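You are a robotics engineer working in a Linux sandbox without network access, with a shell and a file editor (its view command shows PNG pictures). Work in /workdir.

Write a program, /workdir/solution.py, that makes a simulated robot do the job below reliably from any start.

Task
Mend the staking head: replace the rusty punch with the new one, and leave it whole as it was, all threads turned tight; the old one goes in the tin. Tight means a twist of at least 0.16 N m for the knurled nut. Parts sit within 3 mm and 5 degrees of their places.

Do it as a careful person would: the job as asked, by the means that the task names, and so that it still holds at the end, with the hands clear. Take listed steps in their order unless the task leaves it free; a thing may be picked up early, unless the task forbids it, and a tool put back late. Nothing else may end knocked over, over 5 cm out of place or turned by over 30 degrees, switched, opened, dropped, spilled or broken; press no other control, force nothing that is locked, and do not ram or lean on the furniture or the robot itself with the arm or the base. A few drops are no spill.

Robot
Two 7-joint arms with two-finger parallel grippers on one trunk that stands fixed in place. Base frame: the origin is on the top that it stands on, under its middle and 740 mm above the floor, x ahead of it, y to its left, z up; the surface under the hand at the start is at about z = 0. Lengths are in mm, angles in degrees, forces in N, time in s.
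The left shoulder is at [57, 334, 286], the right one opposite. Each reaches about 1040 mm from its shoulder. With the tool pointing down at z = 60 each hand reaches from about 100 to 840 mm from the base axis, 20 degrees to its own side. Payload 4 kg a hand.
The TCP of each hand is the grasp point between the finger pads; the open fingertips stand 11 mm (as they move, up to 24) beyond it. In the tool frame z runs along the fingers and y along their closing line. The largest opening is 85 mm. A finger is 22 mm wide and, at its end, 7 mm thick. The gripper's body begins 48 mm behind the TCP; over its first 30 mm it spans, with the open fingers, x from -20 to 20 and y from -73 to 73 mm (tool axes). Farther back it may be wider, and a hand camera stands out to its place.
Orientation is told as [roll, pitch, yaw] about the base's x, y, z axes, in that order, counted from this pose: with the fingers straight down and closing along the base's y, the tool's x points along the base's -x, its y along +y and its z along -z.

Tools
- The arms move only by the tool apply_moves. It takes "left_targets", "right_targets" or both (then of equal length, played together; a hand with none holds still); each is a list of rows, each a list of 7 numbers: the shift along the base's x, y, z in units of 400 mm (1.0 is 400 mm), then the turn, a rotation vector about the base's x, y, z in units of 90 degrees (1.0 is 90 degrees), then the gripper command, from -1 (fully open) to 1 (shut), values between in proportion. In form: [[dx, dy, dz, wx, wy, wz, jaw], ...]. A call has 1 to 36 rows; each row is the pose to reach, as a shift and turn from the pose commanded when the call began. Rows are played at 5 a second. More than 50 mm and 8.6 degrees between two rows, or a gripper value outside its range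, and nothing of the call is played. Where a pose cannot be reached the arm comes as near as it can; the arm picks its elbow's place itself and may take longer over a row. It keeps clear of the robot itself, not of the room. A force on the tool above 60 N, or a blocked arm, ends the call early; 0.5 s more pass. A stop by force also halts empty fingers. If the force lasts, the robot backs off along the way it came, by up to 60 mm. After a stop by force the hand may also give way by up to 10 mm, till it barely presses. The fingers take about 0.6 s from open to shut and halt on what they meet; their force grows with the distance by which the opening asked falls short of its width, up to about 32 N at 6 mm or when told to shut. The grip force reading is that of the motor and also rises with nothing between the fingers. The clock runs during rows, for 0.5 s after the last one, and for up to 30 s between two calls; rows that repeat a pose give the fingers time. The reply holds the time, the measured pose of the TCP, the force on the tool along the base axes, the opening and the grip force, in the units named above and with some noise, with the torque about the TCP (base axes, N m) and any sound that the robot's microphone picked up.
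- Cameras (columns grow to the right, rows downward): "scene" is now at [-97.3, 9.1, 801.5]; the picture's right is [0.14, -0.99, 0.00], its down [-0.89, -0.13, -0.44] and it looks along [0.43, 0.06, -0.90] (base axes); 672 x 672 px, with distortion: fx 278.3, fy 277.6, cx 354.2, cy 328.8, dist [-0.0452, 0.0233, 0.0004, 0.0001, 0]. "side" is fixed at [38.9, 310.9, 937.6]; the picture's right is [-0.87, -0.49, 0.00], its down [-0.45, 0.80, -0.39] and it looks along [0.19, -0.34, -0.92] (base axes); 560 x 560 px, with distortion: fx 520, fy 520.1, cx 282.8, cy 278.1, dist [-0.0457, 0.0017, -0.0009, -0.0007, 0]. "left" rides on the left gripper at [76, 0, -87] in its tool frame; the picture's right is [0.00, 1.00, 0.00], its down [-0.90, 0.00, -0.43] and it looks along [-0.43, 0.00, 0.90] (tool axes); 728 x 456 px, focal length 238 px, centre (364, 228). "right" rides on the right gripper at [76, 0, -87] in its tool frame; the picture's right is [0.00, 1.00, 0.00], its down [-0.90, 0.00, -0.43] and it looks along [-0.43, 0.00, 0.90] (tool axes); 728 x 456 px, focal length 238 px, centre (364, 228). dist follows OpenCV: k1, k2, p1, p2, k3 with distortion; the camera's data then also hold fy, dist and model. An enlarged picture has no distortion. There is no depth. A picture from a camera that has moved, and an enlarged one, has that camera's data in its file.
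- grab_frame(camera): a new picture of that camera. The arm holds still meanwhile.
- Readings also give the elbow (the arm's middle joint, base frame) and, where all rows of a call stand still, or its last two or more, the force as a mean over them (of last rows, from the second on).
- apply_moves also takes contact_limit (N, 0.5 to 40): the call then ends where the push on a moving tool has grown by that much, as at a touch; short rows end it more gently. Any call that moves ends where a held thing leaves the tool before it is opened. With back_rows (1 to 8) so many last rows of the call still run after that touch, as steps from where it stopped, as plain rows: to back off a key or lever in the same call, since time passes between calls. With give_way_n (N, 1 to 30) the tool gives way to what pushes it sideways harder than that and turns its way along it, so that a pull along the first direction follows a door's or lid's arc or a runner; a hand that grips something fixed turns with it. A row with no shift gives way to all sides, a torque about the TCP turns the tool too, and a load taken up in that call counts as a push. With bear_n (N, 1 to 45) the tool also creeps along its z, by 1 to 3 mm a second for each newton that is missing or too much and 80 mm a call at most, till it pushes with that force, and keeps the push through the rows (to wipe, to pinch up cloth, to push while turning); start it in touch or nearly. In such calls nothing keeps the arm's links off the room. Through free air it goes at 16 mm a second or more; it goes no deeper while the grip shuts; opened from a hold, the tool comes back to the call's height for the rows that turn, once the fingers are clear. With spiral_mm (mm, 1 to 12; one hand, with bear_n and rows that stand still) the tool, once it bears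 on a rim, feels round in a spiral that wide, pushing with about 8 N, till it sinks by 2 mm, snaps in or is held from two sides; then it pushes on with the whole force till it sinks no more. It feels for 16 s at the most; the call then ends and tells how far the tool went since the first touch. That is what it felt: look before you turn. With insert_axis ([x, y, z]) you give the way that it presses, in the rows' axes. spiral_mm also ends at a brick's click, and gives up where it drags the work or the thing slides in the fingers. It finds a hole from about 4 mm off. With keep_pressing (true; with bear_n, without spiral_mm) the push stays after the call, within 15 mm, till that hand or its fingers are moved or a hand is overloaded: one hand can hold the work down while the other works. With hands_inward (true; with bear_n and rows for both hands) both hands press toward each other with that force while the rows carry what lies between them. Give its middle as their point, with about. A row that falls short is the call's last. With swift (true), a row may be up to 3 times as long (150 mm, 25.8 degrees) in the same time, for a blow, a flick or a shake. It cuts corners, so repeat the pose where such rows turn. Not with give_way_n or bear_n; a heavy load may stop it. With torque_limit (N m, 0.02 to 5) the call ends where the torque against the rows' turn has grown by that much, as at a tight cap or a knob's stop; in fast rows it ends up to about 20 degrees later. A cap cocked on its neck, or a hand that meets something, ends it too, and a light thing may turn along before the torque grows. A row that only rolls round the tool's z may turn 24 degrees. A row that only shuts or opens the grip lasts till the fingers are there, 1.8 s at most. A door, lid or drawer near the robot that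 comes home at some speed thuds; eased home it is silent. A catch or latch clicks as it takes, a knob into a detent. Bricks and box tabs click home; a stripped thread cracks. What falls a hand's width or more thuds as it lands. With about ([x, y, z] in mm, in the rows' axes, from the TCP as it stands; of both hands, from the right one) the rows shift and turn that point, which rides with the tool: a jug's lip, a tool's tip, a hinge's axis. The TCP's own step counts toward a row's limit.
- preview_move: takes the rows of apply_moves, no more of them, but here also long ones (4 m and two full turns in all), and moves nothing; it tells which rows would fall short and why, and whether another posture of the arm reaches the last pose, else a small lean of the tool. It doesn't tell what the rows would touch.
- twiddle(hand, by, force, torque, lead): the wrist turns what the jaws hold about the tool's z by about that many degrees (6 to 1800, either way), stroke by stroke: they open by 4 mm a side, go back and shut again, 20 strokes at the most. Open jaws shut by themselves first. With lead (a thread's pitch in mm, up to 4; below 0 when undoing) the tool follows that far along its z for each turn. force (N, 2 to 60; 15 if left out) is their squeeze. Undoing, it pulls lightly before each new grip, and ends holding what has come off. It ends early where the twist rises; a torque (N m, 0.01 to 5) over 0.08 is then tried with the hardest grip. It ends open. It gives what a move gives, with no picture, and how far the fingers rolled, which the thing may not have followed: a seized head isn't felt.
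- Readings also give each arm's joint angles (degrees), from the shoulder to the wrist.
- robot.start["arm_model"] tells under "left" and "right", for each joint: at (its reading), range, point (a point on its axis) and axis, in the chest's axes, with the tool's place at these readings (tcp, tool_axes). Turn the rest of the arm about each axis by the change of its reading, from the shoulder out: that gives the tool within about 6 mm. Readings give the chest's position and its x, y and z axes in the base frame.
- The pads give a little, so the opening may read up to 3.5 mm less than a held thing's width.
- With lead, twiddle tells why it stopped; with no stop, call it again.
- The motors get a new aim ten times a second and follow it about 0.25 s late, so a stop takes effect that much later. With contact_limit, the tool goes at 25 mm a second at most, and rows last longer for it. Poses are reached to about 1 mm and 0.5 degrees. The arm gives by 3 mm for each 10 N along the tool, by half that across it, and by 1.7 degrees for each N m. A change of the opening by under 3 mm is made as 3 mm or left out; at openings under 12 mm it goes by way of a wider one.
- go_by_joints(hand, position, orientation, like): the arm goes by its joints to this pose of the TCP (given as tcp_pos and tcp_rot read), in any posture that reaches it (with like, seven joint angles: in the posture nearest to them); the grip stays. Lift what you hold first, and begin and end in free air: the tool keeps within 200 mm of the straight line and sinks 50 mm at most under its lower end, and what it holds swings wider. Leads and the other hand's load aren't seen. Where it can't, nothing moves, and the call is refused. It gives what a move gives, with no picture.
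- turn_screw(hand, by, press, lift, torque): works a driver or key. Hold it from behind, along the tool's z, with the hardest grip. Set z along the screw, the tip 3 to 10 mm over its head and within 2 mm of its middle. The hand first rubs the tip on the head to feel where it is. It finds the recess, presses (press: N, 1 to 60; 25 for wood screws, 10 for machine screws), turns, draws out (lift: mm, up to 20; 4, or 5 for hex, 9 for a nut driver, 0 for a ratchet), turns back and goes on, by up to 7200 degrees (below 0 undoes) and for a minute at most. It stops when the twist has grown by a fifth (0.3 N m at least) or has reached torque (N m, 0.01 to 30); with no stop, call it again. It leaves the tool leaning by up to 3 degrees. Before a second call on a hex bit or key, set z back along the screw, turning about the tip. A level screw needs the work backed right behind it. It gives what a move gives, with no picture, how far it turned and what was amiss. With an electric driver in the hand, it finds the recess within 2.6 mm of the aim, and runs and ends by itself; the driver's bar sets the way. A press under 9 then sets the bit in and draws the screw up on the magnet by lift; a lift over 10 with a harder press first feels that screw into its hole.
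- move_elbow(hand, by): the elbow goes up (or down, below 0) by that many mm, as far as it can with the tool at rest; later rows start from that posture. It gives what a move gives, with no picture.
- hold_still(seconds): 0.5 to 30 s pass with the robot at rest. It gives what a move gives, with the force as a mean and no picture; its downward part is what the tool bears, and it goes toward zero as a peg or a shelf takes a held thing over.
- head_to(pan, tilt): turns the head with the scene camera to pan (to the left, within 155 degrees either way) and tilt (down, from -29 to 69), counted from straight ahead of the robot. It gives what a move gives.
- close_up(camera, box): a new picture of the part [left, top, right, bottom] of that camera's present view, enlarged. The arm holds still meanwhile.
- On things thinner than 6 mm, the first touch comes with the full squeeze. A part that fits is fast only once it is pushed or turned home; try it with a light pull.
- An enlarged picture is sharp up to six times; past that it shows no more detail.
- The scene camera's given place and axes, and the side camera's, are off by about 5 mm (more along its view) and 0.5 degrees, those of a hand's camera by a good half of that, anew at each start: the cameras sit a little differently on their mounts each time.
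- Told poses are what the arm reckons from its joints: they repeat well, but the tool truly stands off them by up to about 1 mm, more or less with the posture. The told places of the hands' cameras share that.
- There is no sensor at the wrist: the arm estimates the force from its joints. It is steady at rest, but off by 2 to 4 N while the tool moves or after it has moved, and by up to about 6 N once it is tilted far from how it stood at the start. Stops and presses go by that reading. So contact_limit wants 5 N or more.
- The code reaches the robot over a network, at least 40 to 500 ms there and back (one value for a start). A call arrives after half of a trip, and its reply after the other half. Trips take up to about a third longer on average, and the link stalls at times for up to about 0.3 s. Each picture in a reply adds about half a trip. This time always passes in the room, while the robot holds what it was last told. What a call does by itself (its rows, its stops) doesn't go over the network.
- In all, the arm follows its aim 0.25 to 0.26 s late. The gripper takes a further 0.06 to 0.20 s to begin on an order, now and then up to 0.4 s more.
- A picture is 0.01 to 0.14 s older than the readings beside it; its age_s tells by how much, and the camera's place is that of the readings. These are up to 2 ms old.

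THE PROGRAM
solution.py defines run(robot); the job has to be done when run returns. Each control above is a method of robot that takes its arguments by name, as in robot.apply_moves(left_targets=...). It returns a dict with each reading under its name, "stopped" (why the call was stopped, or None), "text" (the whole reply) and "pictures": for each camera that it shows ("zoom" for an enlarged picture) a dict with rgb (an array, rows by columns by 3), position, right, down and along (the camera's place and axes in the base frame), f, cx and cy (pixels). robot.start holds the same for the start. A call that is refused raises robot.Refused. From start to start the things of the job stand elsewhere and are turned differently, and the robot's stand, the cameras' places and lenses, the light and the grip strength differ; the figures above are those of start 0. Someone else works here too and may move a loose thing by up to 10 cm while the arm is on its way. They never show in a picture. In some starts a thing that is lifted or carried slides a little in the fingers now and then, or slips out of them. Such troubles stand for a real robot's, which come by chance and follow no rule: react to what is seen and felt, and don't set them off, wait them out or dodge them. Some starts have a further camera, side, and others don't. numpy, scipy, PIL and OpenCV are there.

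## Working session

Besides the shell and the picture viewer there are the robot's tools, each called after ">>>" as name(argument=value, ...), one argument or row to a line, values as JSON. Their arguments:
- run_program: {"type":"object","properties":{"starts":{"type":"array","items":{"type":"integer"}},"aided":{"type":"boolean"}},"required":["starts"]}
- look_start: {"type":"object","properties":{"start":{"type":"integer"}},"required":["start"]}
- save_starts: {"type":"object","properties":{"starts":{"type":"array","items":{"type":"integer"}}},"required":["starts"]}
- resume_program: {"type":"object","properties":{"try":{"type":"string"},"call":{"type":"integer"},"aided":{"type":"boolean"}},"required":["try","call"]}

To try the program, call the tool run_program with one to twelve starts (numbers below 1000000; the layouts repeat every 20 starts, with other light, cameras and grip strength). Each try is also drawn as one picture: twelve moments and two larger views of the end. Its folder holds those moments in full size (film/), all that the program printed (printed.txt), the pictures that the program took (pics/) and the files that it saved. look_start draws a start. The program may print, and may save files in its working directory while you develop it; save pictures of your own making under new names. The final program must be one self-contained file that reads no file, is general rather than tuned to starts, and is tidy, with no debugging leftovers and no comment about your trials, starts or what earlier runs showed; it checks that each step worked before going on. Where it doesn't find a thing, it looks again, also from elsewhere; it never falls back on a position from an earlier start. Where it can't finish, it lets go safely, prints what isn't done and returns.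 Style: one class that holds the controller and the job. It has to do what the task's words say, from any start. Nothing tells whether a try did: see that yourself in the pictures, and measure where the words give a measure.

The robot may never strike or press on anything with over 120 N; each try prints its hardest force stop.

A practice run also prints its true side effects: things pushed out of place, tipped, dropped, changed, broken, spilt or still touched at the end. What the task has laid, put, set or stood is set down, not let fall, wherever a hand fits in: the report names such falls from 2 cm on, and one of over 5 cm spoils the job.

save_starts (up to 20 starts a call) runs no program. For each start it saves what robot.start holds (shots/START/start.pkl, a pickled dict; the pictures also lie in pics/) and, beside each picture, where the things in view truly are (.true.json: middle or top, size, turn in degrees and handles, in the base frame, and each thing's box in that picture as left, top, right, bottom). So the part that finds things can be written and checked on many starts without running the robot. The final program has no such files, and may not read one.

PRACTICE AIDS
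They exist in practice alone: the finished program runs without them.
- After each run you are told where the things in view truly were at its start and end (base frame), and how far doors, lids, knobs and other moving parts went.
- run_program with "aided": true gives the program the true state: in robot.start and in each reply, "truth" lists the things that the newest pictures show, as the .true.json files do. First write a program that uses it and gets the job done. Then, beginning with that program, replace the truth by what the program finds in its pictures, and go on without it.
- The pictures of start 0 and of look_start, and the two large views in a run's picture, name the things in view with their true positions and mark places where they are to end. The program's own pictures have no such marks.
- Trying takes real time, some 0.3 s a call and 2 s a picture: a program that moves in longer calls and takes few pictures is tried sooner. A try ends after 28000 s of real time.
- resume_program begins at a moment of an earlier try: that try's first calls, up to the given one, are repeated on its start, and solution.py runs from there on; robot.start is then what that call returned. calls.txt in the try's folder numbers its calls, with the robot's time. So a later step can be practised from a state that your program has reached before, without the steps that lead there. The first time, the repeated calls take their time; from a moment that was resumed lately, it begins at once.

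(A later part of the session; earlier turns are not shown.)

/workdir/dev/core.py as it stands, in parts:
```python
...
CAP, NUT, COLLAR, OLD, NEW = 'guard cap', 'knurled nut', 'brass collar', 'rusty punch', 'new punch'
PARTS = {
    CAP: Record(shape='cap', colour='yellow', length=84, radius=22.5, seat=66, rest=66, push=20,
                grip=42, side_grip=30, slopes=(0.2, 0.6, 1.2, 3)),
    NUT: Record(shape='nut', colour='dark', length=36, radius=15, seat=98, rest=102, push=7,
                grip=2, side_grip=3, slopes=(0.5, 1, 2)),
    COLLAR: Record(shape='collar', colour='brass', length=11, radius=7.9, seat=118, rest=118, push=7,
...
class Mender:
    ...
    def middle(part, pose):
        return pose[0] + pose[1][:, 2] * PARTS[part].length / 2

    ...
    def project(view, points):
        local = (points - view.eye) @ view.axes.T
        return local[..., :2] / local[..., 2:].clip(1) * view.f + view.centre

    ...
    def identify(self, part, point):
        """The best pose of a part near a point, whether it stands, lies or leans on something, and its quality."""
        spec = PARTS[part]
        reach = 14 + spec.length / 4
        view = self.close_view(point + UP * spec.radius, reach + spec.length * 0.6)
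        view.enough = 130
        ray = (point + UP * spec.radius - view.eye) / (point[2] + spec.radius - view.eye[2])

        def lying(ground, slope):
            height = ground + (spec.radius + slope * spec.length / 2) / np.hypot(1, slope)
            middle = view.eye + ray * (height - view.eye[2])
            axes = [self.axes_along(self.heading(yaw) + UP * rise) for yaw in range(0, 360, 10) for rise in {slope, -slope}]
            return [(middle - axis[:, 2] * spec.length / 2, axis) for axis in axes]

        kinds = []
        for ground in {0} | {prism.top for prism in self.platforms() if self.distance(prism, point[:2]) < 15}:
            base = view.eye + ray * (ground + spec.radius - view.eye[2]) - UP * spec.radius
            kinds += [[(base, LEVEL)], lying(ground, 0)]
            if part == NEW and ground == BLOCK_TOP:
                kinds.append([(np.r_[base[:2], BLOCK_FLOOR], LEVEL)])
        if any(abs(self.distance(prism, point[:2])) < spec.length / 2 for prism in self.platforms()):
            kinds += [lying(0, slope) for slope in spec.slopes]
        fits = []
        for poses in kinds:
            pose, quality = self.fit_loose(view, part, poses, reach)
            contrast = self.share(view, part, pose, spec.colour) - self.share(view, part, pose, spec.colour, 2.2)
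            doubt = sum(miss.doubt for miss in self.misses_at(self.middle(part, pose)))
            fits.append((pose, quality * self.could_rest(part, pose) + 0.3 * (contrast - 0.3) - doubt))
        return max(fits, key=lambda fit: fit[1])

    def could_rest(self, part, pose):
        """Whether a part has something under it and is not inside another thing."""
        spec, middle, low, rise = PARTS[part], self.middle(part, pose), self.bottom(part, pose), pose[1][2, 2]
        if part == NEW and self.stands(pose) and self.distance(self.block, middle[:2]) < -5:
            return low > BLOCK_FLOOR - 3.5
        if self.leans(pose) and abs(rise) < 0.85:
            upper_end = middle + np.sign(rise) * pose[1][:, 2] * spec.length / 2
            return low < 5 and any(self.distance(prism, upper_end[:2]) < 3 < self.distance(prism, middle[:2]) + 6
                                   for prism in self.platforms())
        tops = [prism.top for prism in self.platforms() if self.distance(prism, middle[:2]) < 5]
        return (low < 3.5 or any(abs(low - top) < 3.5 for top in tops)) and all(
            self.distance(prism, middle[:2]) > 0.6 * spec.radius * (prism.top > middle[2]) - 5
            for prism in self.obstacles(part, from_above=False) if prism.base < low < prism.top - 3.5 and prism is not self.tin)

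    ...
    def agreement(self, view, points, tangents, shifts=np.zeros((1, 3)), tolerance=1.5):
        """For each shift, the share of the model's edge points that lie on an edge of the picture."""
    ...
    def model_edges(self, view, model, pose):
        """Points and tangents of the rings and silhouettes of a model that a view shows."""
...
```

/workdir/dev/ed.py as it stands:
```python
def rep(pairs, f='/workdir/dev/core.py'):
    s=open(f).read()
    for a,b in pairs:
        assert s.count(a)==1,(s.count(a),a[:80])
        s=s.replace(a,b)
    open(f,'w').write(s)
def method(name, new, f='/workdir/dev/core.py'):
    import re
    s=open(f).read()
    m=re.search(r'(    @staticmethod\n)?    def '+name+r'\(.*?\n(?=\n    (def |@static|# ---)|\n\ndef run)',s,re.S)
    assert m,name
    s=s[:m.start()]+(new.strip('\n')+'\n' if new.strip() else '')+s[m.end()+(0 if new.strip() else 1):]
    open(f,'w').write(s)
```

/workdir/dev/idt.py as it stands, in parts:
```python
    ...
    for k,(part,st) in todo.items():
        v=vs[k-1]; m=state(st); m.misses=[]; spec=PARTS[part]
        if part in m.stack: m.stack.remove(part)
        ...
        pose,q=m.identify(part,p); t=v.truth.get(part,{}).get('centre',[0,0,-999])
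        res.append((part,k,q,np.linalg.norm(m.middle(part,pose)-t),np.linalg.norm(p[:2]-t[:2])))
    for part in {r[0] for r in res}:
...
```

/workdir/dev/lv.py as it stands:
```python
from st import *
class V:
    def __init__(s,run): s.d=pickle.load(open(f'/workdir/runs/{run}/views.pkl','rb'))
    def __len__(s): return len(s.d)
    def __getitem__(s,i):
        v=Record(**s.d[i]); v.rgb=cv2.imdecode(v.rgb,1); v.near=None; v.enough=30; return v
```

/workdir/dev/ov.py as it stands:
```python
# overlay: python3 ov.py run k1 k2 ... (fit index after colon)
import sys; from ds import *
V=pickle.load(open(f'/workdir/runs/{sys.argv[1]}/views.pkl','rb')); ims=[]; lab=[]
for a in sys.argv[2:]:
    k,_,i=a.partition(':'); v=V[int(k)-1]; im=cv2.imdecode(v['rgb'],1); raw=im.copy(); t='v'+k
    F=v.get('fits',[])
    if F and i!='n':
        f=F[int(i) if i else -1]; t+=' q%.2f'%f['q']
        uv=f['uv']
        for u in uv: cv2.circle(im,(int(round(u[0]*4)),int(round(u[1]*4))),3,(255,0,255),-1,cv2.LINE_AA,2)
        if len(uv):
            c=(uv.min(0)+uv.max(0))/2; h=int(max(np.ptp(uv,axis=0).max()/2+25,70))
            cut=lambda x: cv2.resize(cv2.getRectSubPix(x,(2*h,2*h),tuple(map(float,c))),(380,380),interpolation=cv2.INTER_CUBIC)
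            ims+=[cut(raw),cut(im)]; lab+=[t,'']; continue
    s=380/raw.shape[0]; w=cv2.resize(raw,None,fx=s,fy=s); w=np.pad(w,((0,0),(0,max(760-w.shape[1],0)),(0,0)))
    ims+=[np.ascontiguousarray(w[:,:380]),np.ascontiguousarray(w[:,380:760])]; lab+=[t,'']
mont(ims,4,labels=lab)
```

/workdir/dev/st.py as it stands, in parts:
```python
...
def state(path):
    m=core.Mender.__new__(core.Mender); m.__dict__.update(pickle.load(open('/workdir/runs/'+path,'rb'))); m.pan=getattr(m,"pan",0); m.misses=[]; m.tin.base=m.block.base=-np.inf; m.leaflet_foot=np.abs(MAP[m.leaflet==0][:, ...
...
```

```bash
cd /workdir/runs; for r in 035_start135 035_start125 029_start102 029_start95; do echo == $r $(grep layout $r/dev.log | cut -d' ' -f4-); grep -n " found " $r/dev.log | cut -d: -f2 | awk '{$2="";$3="";print}' | sed 's/(.*//' | tr -s ' ' | head -14 | tr '\n' ';'; echo; done
```

```text
== 035_start135 layout [241. -4. 0.] 0 [ 130. -188.] [139. 208.]
55 found [280.7 295.5 23. ] [-0.14 -0.99 0.01] ;148 found [316. 195.4 15. ] [0.99 0.16 0. ] ;183 found [205.3 -44.2 28.9] [-0.06 -1. -0. ] ;214 found [316.8 196. 15. ] [0.99 0.16 0. ] ;248 found [315.7 199.6 15. ] [0.99 0.16 0. ] ;284 found [205.8 -44.1 28.9] [-0.06 -1. -0. ] ;326 found [205.7 -44.3 28.9] [-0.06 -1. -0. ] ;358 found [316.1 199.8 15. ] [0.99 0.16 0. ] ;399 found [285.1 -49. 29. ] [-0.06 -1. -0. ] ;441 found [39.7 37.1 15. ] [-0.15 -0.99 0. ] ;555 found [ 299.6 -192.5 15. ] [ 0.98 -0.22 -0. ] ;587 found [ 75.4 -79.8 14.9] [ 0.42 -0.91 -0. ] ;628 found [41.8 37.7 15. ] [-0.15 -0.99 0. ] ;680 found [159.9 227.8 31. ] [ 0.77 0.63 -0. ] ;
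== 035_start125 layout [173. -0. 0.] 65 [ 20. -172.] [ 87. 198.]
104 found [ 251.7 -202.4 15.1] [ 0.99 -0.15 0. ] ;136 found [ 252. -203. 15.] [ 0.99 -0.14 0. ] ;210 found [185.6 -90.3 15. ] [-0.63 0.78 0. ] ;243 found [ 250.2 -200.8 15. ] [ 0.99 -0.16 0. ] ;291 found [254. 202.2 15. ] [0.99 0.15 0.01] ;323 found [249.5 203.7 15. ] [0.99 0.16 0. ] ;485 found [197.1 -81.7 29. ] [-0.63 0.78 0. ] ;523 found [250.1 205.8 15. ] [0.99 0.16 0. ] ;565 found [ 82.4 250.2 15. ] [0.78 0.62 0. ] ;613 found [ 92.6 237.7 31. ] [0.78 0.62 0. ] ;668 found [ 251.8 -206.3 15. ] [ 0.99 -0.14 0. ] ;701 found [ 25.6 -62.9 15. ] [ 0.41 -0.91 -0. ] ;744 found [ 82.9 250.8 15.1] [0.78 0.63 0. ] ;791 found [252.4 205.9 15. ] [0.99 0.15 0.01] ;
== 029_start102 layout [214. 80. 0.] 5 [ 108. -111.] [ 97. 232.]
167 found [177. 104.9 38. ] [0. 0. 1.] ;217 found [322.1 -47.4 6.1] [-0. -0. 1.] ;296 found [250.9 128.3 29. ] [0.99 0.13 0. ] ;351 found [ 21.1 112.3 15.1] [-0.61 -0.79 0. ] ;394 found [294.6 284. 15. ] [0.99 0.13 0. ] ;446 found [ 23.8 111.7 15. ] [-0.62 -0.79 0. ] ;531 found [ 23. 111.1 15. ] [-0.61 -0.79 0. ] ;593 found [ 24. 109.7 15.1] [-0.62 -0.79 0. ] ;676 found [ 22.4 112.3 15. ] [-0.62 -0.79 0. ] ;737 found [ 20.3 113.9 15. ] [-0.62 -0.79 0. ] ;815 found [271. 46. 28.8] [ 0.12 -0.99 -0.01] ;880 found [270.7 45.9 28.8] [ 0.12 -0.99 -0.01] ;928 found [251.1 128.5 29. ] [ 0.99 0.13 -0. ] ;979 found [ 22.6 113.1 15. ] [-0.62 -0.79 0. ] ;
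== 029_start95 layout [240. -4. 0.] 0 [ 129. -188.] [138. 209.]
212 found [328.4 156.9 15.2] [-0.85 0.53 -0. ] ;258 found [ 311.4 -200.6 15. ] [ 0.98 -0.19 0. ] ;292 found [ 309.2 -204.7 15. ] [ 0.98 -0.2 0. ] ;335 found [ 251.3 -142.3 15. ] [ 0.98 -0.2 0. ] ;371 found [ 309. -204. 15.] [ 0.98 -0.2 0. ] ;417 found [ 252.3 -143.4 15. ] [ 0.98 -0.2 0. ] ;464 found [ 45.1 -34.2 15. ] [-0.6 0.8 0. ] ;503 found [ 42.3 -35.2 15.1] [-0.6 0.8 0. ] ;542 found [ 44.6 -33.7 15.1] [-0.61 0.8 0. ] ;
```

```bash
cd /workdir/dev; timeout 570 python3 idt.py 035_start135 035_start125 035_start126 035_start131 035_start124 031_start122 031_start119 031_start113 029_start87 029_start88 029_start83 028_start64 028_start78 2>&1 | cut -c1-260
```

```text
035_start135 knurled nut TRUE [] MISSED [] FALSE ['v29 0.74', 'v40 0.64', 'v131 0.59', 'v122 0.58']
035_start135 guard cap TRUE ['v11 0.86 e1'] MISSED [] FALSE []
035_start125 knurled nut TRUE [] MISSED [] FALSE ['v19 0.66', 'v18 0.41', 'v43 0.39', 'v52 0.38']
035_start126 knurled nut TRUE ['v21 0.87 e1'] MISSED [] FALSE []
035_start126 guard cap TRUE ['v11 0.95 e1', 'v65 0.98 e1'] MISSED [] FALSE []
035_start131 knurled nut TRUE ['v14 0.94 e1', 'v62 1.00 e2'] MISSED [] FALSE []
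035_start131 brass collar TRUE ['v24 0.91 e1', 'v49 0.89 e1'] MISSED [] FALSE []
035_start124 knurled nut TRUE ['v55 0.86 e1'] MISSED [] FALSE []
035_start124 rusty punch TRUE ['v30 0.87 e1'] MISSED [] FALSE []
035_start124 guard cap TRUE ['v14 0.91 e1'] MISSED [] FALSE []
031_start122 knurled nut TRUE ['v14 0.86 e2', 'v48 0.83 e1'] MISSED [] FALSE []
031_start119 knurled nut TRUE ['v48 0.86 e2'] MISSED [] FALSE []
031_start119 rusty punch TRUE ['v20 0.85 e0'] MISSED [] FALSE []
031_start113 knurled nut TRUE ['v14 0.80 e1'] MISSED [] FALSE []
031_start113 new punch TRUE ['v36 0.75 e2'] MISSED [] FALSE []
029_start87 knurled nut TRUE ['v52 1.03 e3', 'v59 0.85 e2'] MISSED [] FALSE []
029_start87 rusty punch TRUE ['v27 0.56 e2', 'v28 0.59 e2', 'v29 0.60 e2'] MISSED [] FALSE ['v30 -0.09']
029_start87 guard cap TRUE ['v11 0.93 e1'] MISSED [] FALSE []
029_start88 knurled nut TRUE ['v14 1.01 e3', 'v48 0.72 e1'] MISSED [] FALSE []
029_start83 knurled nut TRUE ['v48 0.77 e1'] MISSED [] FALSE []
029_start83 rusty punch TRUE ['v23 0.84 e2'] MISSED [] FALSE []
028_start64 knurled nut TRUE ['v88 0.73 e1'] MISSED [] FALSE []
028_start64 rusty punch TRUE ['v26 0.66 e0', 'v27 0.65 e0'] MISSED [] FALSE []
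028_start64 new punch TRUE ['v34 0.60 e5', 'v36 0.60 e4', 'v59 0.69 e1', 'v61 0.78 e1'] MISSED [] FALSE ['v37 0.41', 'v40 0.40', 'v52 0.28', 'v35 0.25']
028_start78 knurled nut TRUE ['v14 0.72 e1'] MISSED [] FALSE []
028_start78 new punch TRUE ['v36 0.59 e1', 'v38 0.67 e2'] MISSED [] FALSE ['v37 -0.09']
```

```bash
cd /workdir/dev; grep -B40 -m4 " found " ../runs/035_start135/dev.log | grep "n 5 reach 2.5\| found " | awk '{ if ($0 ~ /found/ || $(NF-1)>0.36) print}' | cut -c1-150
```

```text
55 t90 r   fit v11 ['cap'] n 5 reach 2.5 at [286.4, 337.1, 22.7] axis [-0.14, -0.99, 0.01] moved [-4.3, 0.8, 0.1] q 0.79 0.1s
55 t90 r found [280.7 295.5  23. ] [-0.14 -0.99  0.01] ([281.0, 296.0, 23.0], 172.0, 90)
138 t309 l   fit v25 ['nut'] n 5 reach 2.5 at [239.3, -169.8, 15.0] axis [-0.99, 0.11, 0.0] moved [0.3, 1.9, 0.0] q 0.46 0.1s
147 t325 l   fit v28 ['nut'] n 5 reach 2.5 at [216.1, -27.0, 15.0] axis [-0.06, -1.0, -0.0] moved [-1.9, 0.2, 0.0] q 0.53 0.1s
147 t325 l   fit v28 ['nut'] n 5 reach 2.5 at [227.5, -27.8, 29.0] axis [-0.06, -1.0, -0.0] moved [-1.9, 0.2, -0.0] q 0.53 0.1s
148 t325 l   fit v29 ['nut'] n 5 reach 2.5 at [298.3, 192.5, 15.0] axis [0.99, 0.16, 0.0] moved [-0.0, -0.5, -0.0] q 0.81 0.1s
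148 t325 l found [316.  195.4  15. ] [0.99 0.16 0.  ] ([568.0, 1201.0, -722.0], 4.0, 0)
181 t384 l   fit v38 ['nut'] n 5 reach 2.5 at [215.9, -26.7, 15.0] axis [-0.06, -1.0, -0.0] moved [-4.2, 0.4, 0.0] q 0.54 0.1s
181 t384 l   fit v38 ['nut'] n 5 reach 2.5 at [217.5, -26.9, 29.0] axis [-0.06, -1.0, -0.0] moved [-2.8, 0.3, 0.0] q 0.51 0.1s
182 t384 l   fit v39 ['nut'] n 5 reach 2.5 at [296.9, 191.0, 15.0] axis [0.99, 0.17, 0.0] moved [0.2, -1.7, -0.0] q 0.65 0.1s
183 t384 l   fit v40 ['nut'] n 5 reach 2.5 at [198.3, -25.7, 15.0] axis [-0.06, -1.0, -0.0] moved [-1.9, 0.2, 0.0] q 0.63 0.1s
183 t384 l   fit v40 ['nut'] n 5 reach 2.5 at [206.4, -26.3, 29.0] axis [-0.06, -1.0, -0.0] moved [-1.9, 0.2, -0.0] q 0.65 0.1s
183 t384 l found [205.3 -44.2  28.9] [-0.06 -1.   -0.  ] ([568.0, 1201.0, -722.0], 4.0, 0)
207 t434 l   fit v46 ['nut'] n 5 reach 2.5 at [239.3, -169.5, 15.0] axis [-1.0, 0.08, 0.0] moved [0.3, 2.6, -0.0] q 0.47 0.1s
212 t439 l   fit v48 ['nut'] n 5 reach 2.5 at [220.6, -27.0, 15.0] axis [-0.06, -1.0, -0.0] moved [0.2, 0.1, 0.0] q 0.54 0.1s
212 t439 l   fit v48 ['nut'] n 5 reach 2.5 at [215.7, -26.8, 29.0] axis [-0.06, -1.0, -0.01] moved [-2.9, 0.3, -0.0] q 0.53 0.1s
213 t439 l   fit v49 ['nut'] n 5 reach 2.5 at [299.0, 193.2, 15.0] axis [0.99, 0.16, 0.0] moved [-0.0, -0.6, -0.0] q 0.73 0.1s
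214 t439 l   fit v50 ['nut'] n 5 reach 2.5 at [198.4, -25.7, 15.0] axis [-0.06, -1.0, -0.01] moved [-1.9, 0.2, 0.0] q 0.63 0.1s
214 t439 l   fit v50 ['nut'] n 5 reach 2.5 at [206.6, -26.3, 29.0] axis [-0.06, -1.0, -0.01] moved [-1.9, 0.2, -0.0] q 0.62 0.1s
214 t439 l found [316.8 196.   15. ] [0.99 0.16 0.  ] ([568.0, 1201.0, -722.0], 4.0, 0)
```

```bash
cd /workdir/dev; python3 ov.py 035_start135 29:2 40:4 131:2 122:2
```

```text
(no output)
```

View /tmp/m.png

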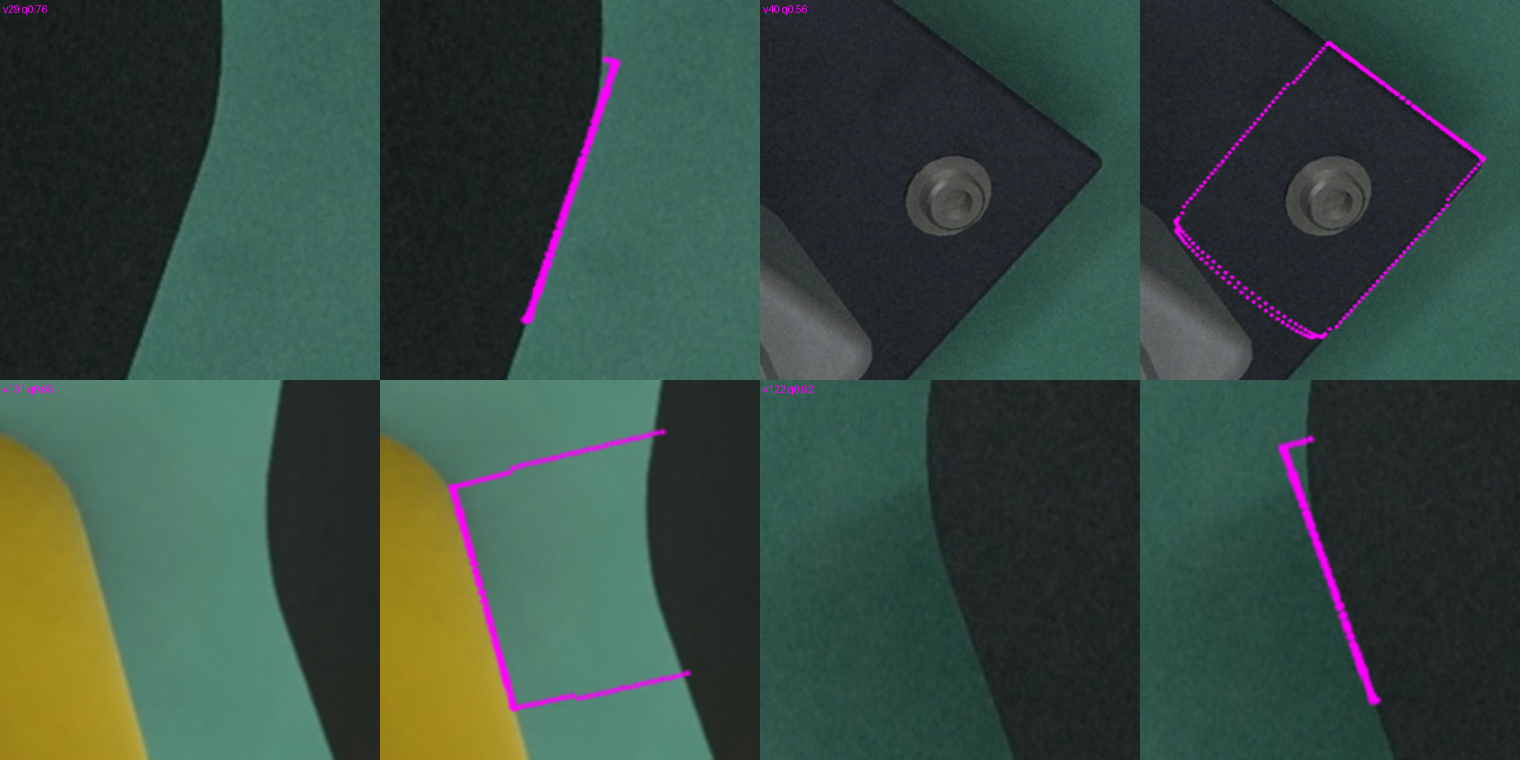

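```bash
cd /workdir/dev; python3 - <<'E'
from ed import *
rep([("""    def could_rest(self, part, pose):
""","""    def outlined(self, view, part, pose):
        \"\"\"How well the edges bear a part out on all its sides; a single straight edge can match its end.\"\"\"
        points, tangents = self.model_edges(view, Record(solids=[(PARTS[part].shape, 0)], others=[], floor=-np.inf), pose)
        x, y = (self.project(view, points) - self.project(view, self.middle(part, pose))).T
        sectors, view = np.arctan2(y, x) // (np.pi / 4), Record(**{**vars(view), 'enough': 4})
        return np.mean([self.agreement(view, points[sectors == index], tangents[sectors == index]) for index in range(-4, 4)])

    def could_rest(self, part, pose):
""")])
s=open('idt.py').read()
s=s.replace("v=vs[k-1]; m=state(st)","if part!=NUT: continue\n        v=vs[k-1]; m=state(st)").replace("res.append((part,k,q,","res.append((part,k,round(q,2)*1000+round(m.outlined(v,part,pose),2),").replace("[:4]","[:7]")
open('idt2.py','w').write(s)
E
timeout 570 python3 idt2.py 035_start135 035_start125 029_start102 029_start95 035_start126 035_start131 035_start124 031_start122 031_start119 031_start113 029_start87 029_start88 029_start83 028_start64 028_start78 026_start40 026_start48 026_start51 027_start72 029_start90 031_start87 031_start90 035_start128 2>&1 | cut -c1-260
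```

```text
035_start135 knurled nut TRUE [] MISSED [] FALSE ['v29 740.31', 'v40 640.48', 'v131 590.29', 'v122 580.26', 'v132 520.45', 'v71 500.49', 'v28 450.29']
035_start125 knurled nut TRUE [] MISSED [] FALSE ['v19 660.28', 'v18 410.35', 'v43 390.28', 'v52 380.32', 'v53 370.37', 'v17 370.33', 'v42 350.21']
029_start102 knurled nut TRUE [] MISSED [] FALSE ['v88 830.34', 'v67 550.46', 'v64 460.46', 'v61 450.43', 'v59 380.32', 'v56 370.26', 'v60 360.32']
029_start95 knurled nut TRUE ['v41 820.78 e1'] MISSED [] FALSE ['v125 890.36', 'v81 630.28', 'v53 530.24', 'v55 430.40', 'v54 400.43', 'v49 390.48', 'v52 350.26']
035_start126 knurled nut TRUE ['v21 870.83 e1'] MISSED [] FALSE []
035_start131 knurled nut TRUE ['v14 940.84 e1', 'v62 1000.87 e2'] MISSED [] FALSE []
035_start124 knurled nut TRUE ['v55 860.82 e1'] MISSED [] FALSE []
031_start122 knurled nut TRUE ['v14 860.80 e2', 'v48 830.82 e1'] MISSED [] FALSE []
031_start119 knurled nut TRUE ['v48 860.90 e2'] MISSED [] FALSE []
031_start113 knurled nut TRUE ['v14 800.78 e1'] MISSED [] FALSE []
029_start87 knurled nut TRUE ['v52 1030.91 e3', 'v59 850.82 e2'] MISSED [] FALSE []
029_start88 knurled nut TRUE ['v14 1010.88 e3', 'v48 720.73 e1'] MISSED [] FALSE []
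029_start83 knurled nut TRUE ['v48 770.74 e1'] MISSED [] FALSE []
028_start64 knurled nut TRUE ['v88 730.75 e1'] MISSED [] FALSE []
028_start78 knurled nut TRUE ['v14 720.77 e1'] MISSED [] FALSE []
026_start40 knurled nut TRUE ['v65 950.83 e3', 'v80 910.93 e3'] MISSED [] FALSE []
026_start48 knurled nut TRUE ['v14 1000.87 e2'] MISSED [] FALSE []
026_start51 knurled nut TRUE ['v53 820.76 e1'] MISSED [] FALSE []
027_start72 knurled nut TRUE ['v21 810.78 e1'] MISSED [] FALSE []
029_start90 knurled nut TRUE ['v63 810.78 e1'] MISSED [] FALSE []
031_start87 knurled nut TRUE ['v14 820.81 e3'] MISSED [] FALSE []
031_start90 knurled nut TRUE ['v53 880.90 e2'] MISSED [] FALSE []
035_start128 knurled nut TRUE ['v21 720.71 e1', 'v89 910.93 e3'] MISSED [] FALSE []
```

```bash
cd /workdir/dev; python3 - <<'E'
from ed import *
rep([("""            fits.append((pose, quality * self.could_rest(part, pose) + 0.3 * (contrast - 0.3) - doubt))
""","""            credible = self.could_rest(part, pose) and (part != NUT or self.outlined(view, part, pose) > 0.55)
            fits.append((pose, quality * credible + 0.3 * (contrast - 0.3) - doubt))
""")])
E
cp core.py core_040.py; cp core.py ../solution.py; awk 'length>130{print FILENAME": "FNR": "length}' core.py
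```

```text
(no output)
```

>>> run_program(
  starts=[1024,1025,1026,1027,1028,1029,1030,1031,1032,1033,1034,1035],
  aided=false,
)

```text
start 1024: the program ran to its end; ended at 662 s after 255 calls; force stops 0; side effects: none; picture: runs/040_start1024/film.png
truly, at the start (base frame, mm): staking head middle [136.0, -117.0, 52.0], turned -121.0 degrees; new punch middle [200.0, -270.0, 30.0], turned -97.0 degrees; guard cap middle [136.0, -117.0, 108.0], turned -121.0 degrees; tin top [192.0, 125.0, 4.0], turned -99.0 degrees; staking head leaflet middle [518.0, -107.0, 133.0], turned -95.0 degrees; black hose plug middle [471.0, -557.0, 7.0], turned 0.0 degrees; black hose plug middle [515.0, -557.0, 7.0], turned 0.0 degrees; black hose plug middle [557.0, -557.0, 7.0], turned 0.0 degrees; black air hose middle [493.0, -445.0, 4.0]; punch block middle [192.0, -269.0, 8.0], turned -97.0 degrees
truly, at the end (base frame, mm): staking head middle [136.0, -117.0, 52.0], turned -120.0 degrees; new punch middle [136.0, -117.0, 118.0], turned -102.0 degrees; brass collar middle [136.0, -117.0, 124.0], turned -127.0 degrees; guard cap middle [136.0, -117.0, 108.0], turned -132.0 degrees; rusty punch middle [200.0, 127.0, 9.0], turned 90.0 degrees; tin top [192.0, 125.0, 4.0], turned -99.0 degrees; blue hose plug middle [471.0, 402.0, 7.0], turned 180.0 degrees; black hose plug middle [471.0, -557.0, 7.0], turned 0.0 degrees; black air hose middle [493.0, -445.0, 4.0]; blue hose plug middle [515.0, 402.0, 7.0], turned -180.0 degrees; black hose plug middle [515.0, -557.0, 7.0], turned 0.0 degrees; blue hose plug middle [557.0, 402.0, 7.0], turned -180.0 degrees; black hose plug middle [557.0, -557.0, 7.0], turned 0.0 degrees; blue air hose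 middle [493.0, 290.0, 4.0]
Trying to fit the brass collar: the fingers closed to 0.0 mm, not on the brass collar.
The staking head is mended.

start 1025: the program ran to its end; ended at 596 s after 265 calls; force stops 0; side effects: none; picture: runs/040_start1025/film.png
truly, at the start (base frame, mm): staking head middle [173.0, 0.0, 52.0], turned 66.0 degrees; new punch middle [74.0, 192.0, 30.0], turned 100.0 degrees; guard cap middle [173.0, 0.0, 108.0], turned 66.0 degrees; tin top [19.0, -173.0, 4.0], turned 109.0 degrees
truly, at the end (base frame, mm): staking head middle [172.0, 0.0, 52.0], turned 66.0 degrees; new punch middle [172.0, 0.0, 118.0], turned 115.0 degrees; brass collar middle [172.0, 1.0, 124.0], turned 99.0 degrees; knurled nut middle [172.0, 0.0, 115.0], turned 57.0 degrees; guard cap middle [172.0, 0.0, 108.0], turned 77.0 degrees; rusty punch middle [28.0, -168.0, 9.0], turned -69.0 degrees; tin top [19.0, -173.0, 4.0], turned 109.0 degrees
Trying to fit the new punch: the new punch left the fingers.
The staking head is mended.

start 1026: the program ran to its end; ended at 530 s after 231 calls; force stops 0; side effects: none; picture: runs/040_start1026/film.png
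truly, at the start (base frame, mm): staking head middle [267.0, -14.0, 52.0], turned -96.0 degrees; new punch middle [204.0, -170.0, 30.0], turned -72.0 degrees; guard cap middle [267.0, -14.0, 108.0], turned -96.0 degrees; tin top [204.0, 229.0, 4.0], turned -97.0 degrees; staking head leaflet middle [545.0, 48.0, 133.0], turned -99.0 degrees; black air hose middle [493.0, -345.0, 4.0]; black hose plug middle [471.0, -457.0, 7.0], turned 0.0 degrees; black hose plug middle [515.0, -457.0, 7.0], turned 0.0 degrees; black hose plug middle [557.0, -457.0, 7.0], turned 0.0 degrees; tin middle [204.0, 229.0, 13.0], turned -97.0 degrees; blue air hose middle [493.0, 391.0, 4.0]; punch block middle [196.0, -172.0, 8.0], turned -72.0 degrees
truly, at the end (base frame, mm): staking head middle [267.0, -14.0, 52.0], turned -96.0 degrees; new punch middle [267.0, -14.0, 118.0], turned -57.0 degrees; guard cap middle [267.0, -14.0, 108.0], turned -111.0 degrees; rusty punch middle [204.0, 225.0, 9.0], turned -9.0 degrees; tin top [204.0, 229.0, 4.0], turned -97.0 degrees; black hose plug middle [471.0, -457.0, 7.0], turned 0.0 degrees; blue hose plug middle [471.0, 502.0, 7.0], turned 180.0 degrees; black hose plug middle [515.0, -457.0, 7.0], turned 0.0 degrees; blue hose plug middle [515.0, 502.0, 7.0], turned -180.0 degrees; blue air hose middle [493.0, 391.0, 4.0]; black air hose middle [493.0, -345.0, 4.0]; black hose plug middle [557.0, -457.0, 7.0], turned 0.0 degrees; blue hose plug middle [557.0, 502.0, 7.0], turned -180.0 degrees
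The staking head is mended.

start 1027: the program ran to its end; ended at 2133 s after 766 calls; force stops 0; side effects: punch guard on the floor; picture: runs/040_start1027/film.png
truly, at the start (base frame, mm): staking head middle [178.0, 57.0, 52.0], turned -63.0 degrees; new punch middle [178.0, -175.0, 30.0], turned -75.0 degrees; guard cap middle [178.0, 57.0, 108.0], turned -63.0 degrees; tin top [236.0, 232.0, 4.0], turned -74.0 degrees; staking head leaflet middle [532.0, -9.0, 133.0], turned -73.0 degrees; tin middle [236.0, 232.0, 13.0], turned -74.0 degrees; blue air hose middle [493.0, 391.0, 4.0]; punch block middle [170.0, -177.0, 8.0], turned -75.0 degrees; blue hose plug middle [471.0, 502.0, 7.0], turned 180.0 degrees
truly, at the end (base frame, mm): staking head middle [178.0, 57.0, 52.0], turned -63.0 degrees; new punch middle [178.0, 57.0, 118.0], turned -59.0 degrees; brass collar middle [178.0, 57.0, 124.0], turned 8.0 degrees; knurled nut middle [178.0, 57.0, 115.0], turned -117.0 degrees; guard cap middle [522.0, -1145.0, -717.0], turned -148.0 degrees; rusty punch middle [233.0, 233.0, 9.0], turned -70.0 degrees; tin top [236.0, 232.0, 4.0], turned -74.0 degrees; black hose plug middle [471.0, -457.0, 7.0], turned 0.0 degrees; blue hose plug middle [471.0, 502.0, 7.0], turned 180.0 degrees; black hose plug middle [515.0, -457.0, 7.0], turned 0.0 degrees; blue hose plug middle [515.0, 502.0, 7.0], turned -180.0 degrees; blue air hose middle [493.0, 391.0, 4.0]; black air hose middle [493.0, -345.0, 4.0]; black hose plug middle [557.0, -457.0, 7.0], turned 0.0 degrees; blue hose plug middle [557.0, 502.0, 7.0], turned -180.0 degrees
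Trying to take off the guard cap: something is under the guard cap.
Setting down: something is under the guard cap.
Trying to fit the brass collar: the fingers closed to 0.0 mm, not on the brass collar.
Trying to fit the guard cap: the guard cap is not found.
Trying to fit the guard cap: the guard cap is not found.
Trying to fit the guard cap: the guard cap is not found.
Trying to fit the guard cap: the guard cap is not found.
Trying to fit the guard cap: the guard cap is not found.
Not done: fit the guard cap; take the hands away

start 1028: the program ran to its end; ended at 617 s after 235 calls; force stops 0; side effects: none; picture: runs/040_start1028/film.png
truly, at the start (base frame, mm): staking head middle [271.0, -3.0, 52.0], turned -128.0 degrees; new punch middle [172.0, -180.0, 30.0], turned -108.0 degrees; guard cap middle [271.0, -3.0, 108.0], turned -128.0 degrees; tin top [166.0, 189.0, 4.0], turned -80.0 degrees; staking head leaflet middle [489.0, -8.0, 133.0], turned -94.0 degrees; black air hose middle [443.0, -395.0, 4.0]; black hose plug middle [465.0, -507.0, 7.0], turned 0.0 degrees; black hose plug middle [507.0, -507.0, 7.0], turned 0.0 degrees; black hose plug middle [421.0, -507.0, 7.0], turned 0.0 degrees; tin middle [166.0, 189.0, 13.0], turned -80.0 degrees; blue air hose middle [443.0, 341.0, 4.0]
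truly, at the end (base frame, mm): staking head middle [271.0, -3.0, 52.0], turned -128.0 degrees; new punch middle [272.0, -3.0, 118.0], turned -93.0 degrees; guard cap middle [271.0, -3.0, 108.0], turned -132.0 degrees; rusty punch middle [169.0, 186.0, 9.0], turned -169.0 degrees; tin top [166.0, 189.0, 4.0], turned -80.0 degrees; blue hose plug middle [421.0, 452.0, 7.0], turned 180.0 degrees; black hose plug middle [421.0, -507.0, 7.0], turned 0.0 degrees; blue hose plug middle [465.0, 452.0, 7.0], turned -180.0 degrees; black hose plug middle [465.0, -507.0, 7.0], turned 0.0 degrees; black air hose middle [443.0, -395.0, 4.0]; blue hose plug middle [507.0, 452.0, 7.0], turned -180.0 degrees; black hose plug middle [507.0, -507.0, 7.0], turned 0.0 degrees; blue air hose middle [443.0, 341.0, 4.0]
The staking head is mended.

start 1029: the program ran to its end; ended at 604 s after 238 calls; force stops 0; side effects: none; picture: runs/040_start1029/film.png
truly, at the start (base frame, mm): staking head middle [158.0, -65.0, 52.0], turned -83.0 degrees; guard cap middle [158.0, -65.0, 108.0], turned -83.0 degrees; tin top [96.0, 170.0, 4.0], turned -63.0 degrees; staking head leaflet middle [426.0, -33.0, 133.0], turned -82.0 degrees; black hose plug middle [415.0, -507.0, 7.0], turned 0.0 degrees; black hose plug middle [457.0, -507.0, 7.0], turned 0.0 degrees; black air hose middle [393.0, -395.0, 4.0]; black hose plug middle [371.0, -507.0, 7.0], turned 0.0 degrees
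truly, at the end (base frame, mm): staking head middle [158.0, -65.0, 52.0], turned -83.0 degrees; guard cap middle [158.0, -65.0, 108.0], turned -98.0 degrees; rusty punch middle [101.0, 166.0, 9.0], turned 30.0 degrees; tin top [96.0, 170.0, 4.0], turned -63.0 degrees; blue hose plug middle [371.0, 452.0, 7.0], turned 180.0 degrees; black hose plug middle [371.0, -507.0, 7.0], turned 0.0 degrees; blue hose plug middle [415.0, 452.0, 7.0], turned -180.0 degrees; black hose plug middle [415.0, -507.0, 7.0], turned 0.0 degrees; blue hose plug middle [457.0, 452.0, 7.0], turned -180.0 degrees; black hose plug middle [457.0, -507.0, 7.0], turned 0.0 degrees; black air hose middle [393.0, -395.0, 4.0]; blue air hose middle [393.0, 340.0, 4.0]
The staking head is mended.

start 1030: the program ran to its end; ended at 669 s after 293 calls; force stops 0; side effects: none; picture: runs/040_start1030/film.png
truly, at the start (base frame, mm): staking head middle [168.0, -67.0, 52.0], turned -56.0 degrees; new punch middle [159.0, -241.0, 30.0], turned -106.0 degrees; guard cap middle [168.0, -67.0, 108.0], turned -56.0 degrees; tin top [186.0, 139.0, 4.0], turned -77.0 degrees; staking head leaflet middle [478.0, -114.0, 133.0], turned -82.0 degrees; black air hose middle [443.0, -445.0, 4.0]; black hose plug middle [421.0, -557.0, 7.0], turned 0.0 degrees; black hose plug middle [465.0, -557.0, 7.0], turned 0.0 degrees; black hose plug middle [507.0, -557.0, 7.0], turned 0.0 degrees; blue air hose middle [443.0, 291.0, 4.0]
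truly, at the end (base frame, mm): staking head middle [168.0, -67.0, 52.0], turned -56.0 degrees; new punch middle [168.0, -67.0, 118.0], turned 109.0 degrees; brass collar middle [168.0, -67.0, 124.0], turned 138.0 degrees; knurled nut middle [168.0, -67.0, 115.0], turned -30.0 degrees; guard cap middle [168.0, -67.0, 108.0], turned -82.0 degrees; rusty punch middle [181.0, 140.0, 9.0], turned -90.0 degrees; tin top [186.0, 139.0, 4.0], turned -77.0 degrees; black air hose middle [443.0, -445.0, 4.0]; blue hose plug middle [421.0, 402.0, 7.0], turned 180.0 degrees; black hose plug middle [421.0, -557.0, 7.0], turned 0.0 degrees; blue hose plug middle [465.0, 402.0, 7.0], turned -180.0 degrees; black hose plug middle [465.0, -557.0, 7.0], turned 0.0 degrees; blue hose plug middle [507.0, 402.0, 7.0], turned -180.0 degrees; black hose plug middle [507.0, -557.0, 7.0], turned 0.0 degrees; blue air hose middle [443.0, 291.0, 4.0]
Trying to fit the brass collar: the brass collar left the fingers.
The staking head is mended.

start 1031: the program ran to its end; ended at 635 s after 283 calls; force stops 0; side effects: none; picture: runs/040_start1031/film.png
truly, at the start (base frame, mm): staking head middle [181.0, 89.0, 52.0], turned 20.0 degrees; new punch middle [109.0, 234.0, 30.0], turned 92.0 degrees; guard cap middle [181.0, 89.0, 108.0], turned 20.0 degrees; tin top [68.0, -139.0, 4.0], turned 87.0 degrees; punch block middle [117.0, 235.0, 8.0], turned 92.0 degrees; tin middle [68.0, -139.0, 13.0], turned 87.0 degrees
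truly, at the end (base frame, mm): staking head middle [181.0, 89.0, 52.0], turned 20.0 degrees; new punch middle [181.0, 89.0, 118.0], turned 74.0 degrees; brass collar middle [181.0, 89.0, 124.0], turned 24.0 degrees; knurled nut middle [181.0, 89.0, 115.0], turned 4.0 degrees; guard cap middle [181.0, 89.0, 108.0], turned 25.0 degrees; rusty punch middle [64.0, -139.0, 9.0], turned 92.0 degrees; tin top [68.0, -139.0, 4.0], turned 87.0 degrees
Trying to fit the new punch: the new punch left the fingers.
The staking head is mended.

start 1032: the program ran to its end; ended at 528 s after 235 calls; force stops 0; side effects: none; picture: runs/040_start1032/film.png
truly, at the start (base frame, mm): staking head middle [292.0, 16.0, 52.0], turned -99.0 degrees; new punch middle [184.0, -174.0, 30.0], turned -111.0 degrees; guard cap middle [292.0, 16.0, 108.0], turned -99.0 degrees; tin top [190.0, 240.0, 4.0], turned -100.0 degrees; staking head leaflet middle [540.0, 0.0, 133.0], turned -82.0 degrees; black air hose middle [493.0, -345.0, 4.0]; blue air hose middle [493.0, 391.0, 4.0]; tin middle [190.0, 240.0, 13.0], turned -100.0 degrees; punch block middle [177.0, -171.0, 8.0], turned -111.0 degrees; blue hose plug middle [471.0, 502.0, 7.0], turned 180.0 degrees; black hose plug middle [471.0, -457.0, 7.0], turned 0.0 degrees
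truly, at the end (base frame, mm): staking head middle [292.0, 16.0, 52.0], turned -99.0 degrees; new punch middle [292.0, 16.0, 118.0], turned -96.0 degrees; guard cap middle [292.0, 16.0, 108.0], turned -90.0 degrees; rusty punch middle [190.0, 236.0, 9.0], turned -9.0 degrees; tin top [190.0, 240.0, 4.0], turned -100.0 degrees; black hose plug middle [471.0, -457.0, 7.0], turned 0.0 degrees; blue hose plug middle [471.0, 502.0, 7.0], turned 180.0 degrees; blue hose plug middle [515.0, 502.0, 7.0], turned -180.0 degrees; black hose plug middle [515.0, -457.0, 7.0], turned 0.0 degrees; blue air hose middle [493.0, 391.0, 4.0]; black air hose middle [493.0, -345.0, 4.0]; blue hose plug middle [557.0, 502.0, 7.0], turned -180.0 degrees; black hose plug middle [557.0, -457.0, 7.0], turned 0.0 degrees
The staking head is mended.

start 1033: the program ran to its end; ended at 759 s after 365 calls; force stops 0; side effects: none; picture: runs/040_start1033/film.png
truly, at the start (base frame, mm): staking head middle [304.0, -54.0, 52.0], turned -79.0 degrees; new punch middle [201.0, -253.0, 30.0], turned -107.0 degrees; guard cap middle [304.0, -54.0, 108.0], turned -79.0 degrees; tin top [232.0, 143.0, 4.0], turned -99.0 degrees; staking head leaflet middle [529.0, -45.0, 133.0], turned -84.0 degrees; blue air hose middle [493.0, 290.0, 4.0]; punch block middle [194.0, -251.0, 8.0], turned -107.0 degrees; tin middle [232.0, 143.0, 13.0], turned -99.0 degrees; black air hose middle [493.0, -445.0, 4.0]; blue hose plug middle [471.0, 402.0, 7.0], turned 180.0 degrees; blue hose plug middle [515.0, 402.0, 7.0], turned -180.0 degrees; blue hose plug middle [557.0, 402.0, 7.0], turned -180.0 degrees
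truly, at the end (base frame, mm): staking head middle [304.0, -54.0, 52.0], turned -79.0 degrees; new punch middle [304.0, -54.0, 118.0], turned -92.0 degrees; guard cap middle [304.0, -54.0, 108.0], turned 65.0 degrees; rusty punch middle [228.0, 156.0, 9.0], turned -93.0 degrees; tin top [232.0, 143.0, 4.0], turned -99.0 degrees; blue hose plug middle [471.0, 402.0, 7.0], turned 180.0 degrees; black hose plug middle [471.0, -557.0, 7.0], turned 0.0 degrees; black air hose middle [493.0, -445.0, 4.0]; blue hose plug middle [515.0, 402.0, 7.0], turned -180.0 degrees; black hose plug middle [515.0, -557.0, 7.0], turned 0.0 degrees; blue hose plug middle [557.0, 402.0, 7.0], turned -180.0 degrees; black hose plug middle [557.0, -557.0, 7.0], turned 0.0 degrees; blue air hose middle [493.0, 290.0, 4.0]
The staking head is mended.

start 1034: the program ran to its end; ended at 539 s after 220 calls; force stops 0; side effects: none; picture: runs/040_start1034/film.png
truly, at the start (base frame, mm): staking head middle [265.0, 36.0, 52.0], turned -36.0 degrees; new punch middle [206.0, -130.0, 30.0], turned -58.0 degrees; guard cap middle [265.0, 36.0, 108.0], turned -36.0 degrees; tin top [181.0, 294.0, 4.0], turned -89.0 degrees; staking head leaflet middle [531.0, 81.0, 133.0], turned -86.0 degrees; blue air hose middle [493.0, 440.0, 4.0]; punch block middle [199.0, -135.0, 8.0], turned -58.0 degrees; black air hose middle [493.0, -295.0, 4.0]; blue hose plug middle [471.0, 552.0, 7.0], turned 180.0 degrees; blue hose plug middle [515.0, 552.0, 7.0], turned -180.0 degrees; blue hose plug middle [557.0, 552.0, 7.0], turned -180.0 degrees; tin middle [181.0, 294.0, 13.0], turned -89.0 degrees
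truly, at the end (base frame, mm): staking head middle [266.0, 36.0, 52.0], turned -36.0 degrees; new punch middle [266.0, 37.0, 118.0], turned -163.0 degrees; guard cap middle [266.0, 36.0, 108.0], turned -35.0 degrees; rusty punch middle [182.0, 292.0, 9.0], turned -10.0 degrees; tin top [181.0, 294.0, 4.0], turned -89.0 degrees; black hose plug middle [471.0, -407.0, 7.0], turned 0.0 degrees; blue hose plug middle [471.0, 552.0, 7.0], turned 180.0 degrees; blue air hose middle [493.0, 440.0, 4.0]; black hose plug middle [515.0, -407.0, 7.0], turned 0.0 degrees; blue hose plug middle [515.0, 552.0, 7.0], turned -180.0 degrees; black hose plug middle [557.0, -407.0, 7.0], turned 0.0 degrees; blue hose plug middle [557.0, 552.0, 7.0], turned -180.0 degrees; black air hose middle [493.0, -295.0, 4.0]
The staking head is mended.

start 1035: the program ran to its end; ended at 656 s after 265 calls; force stops 0; side effects: none; picture: runs/040_start1035/film.png
truly, at the start (base frame, mm): staking head middle [241.0, -3.0, 52.0], turned 87.0 degrees; new punch middle [123.0, 201.0, 30.0], turned 120.0 degrees; guard cap middle [241.0, -3.0, 108.0], turned 87.0 degrees; tin top [125.0, -190.0, 4.0], turned 93.0 degrees; tin middle [125.0, -190.0, 13.0], turned 93.0 degrees
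truly, at the end (base frame, mm): staking head middle [241.0, -3.0, 52.0], turned 86.0 degrees; new punch middle [241.0, -3.0, 118.0], turned -165.0 degrees; guard cap middle [241.0, -3.0, 108.0], turned 71.0 degrees; rusty punch middle [121.0, -178.0, 9.0], turned -93.0 degrees; tin top [125.0, -190.0, 4.0], turned 93.0 degrees
Trying to take off the brass collar: the brass collar left the fingers.
The staking head is mended.
```

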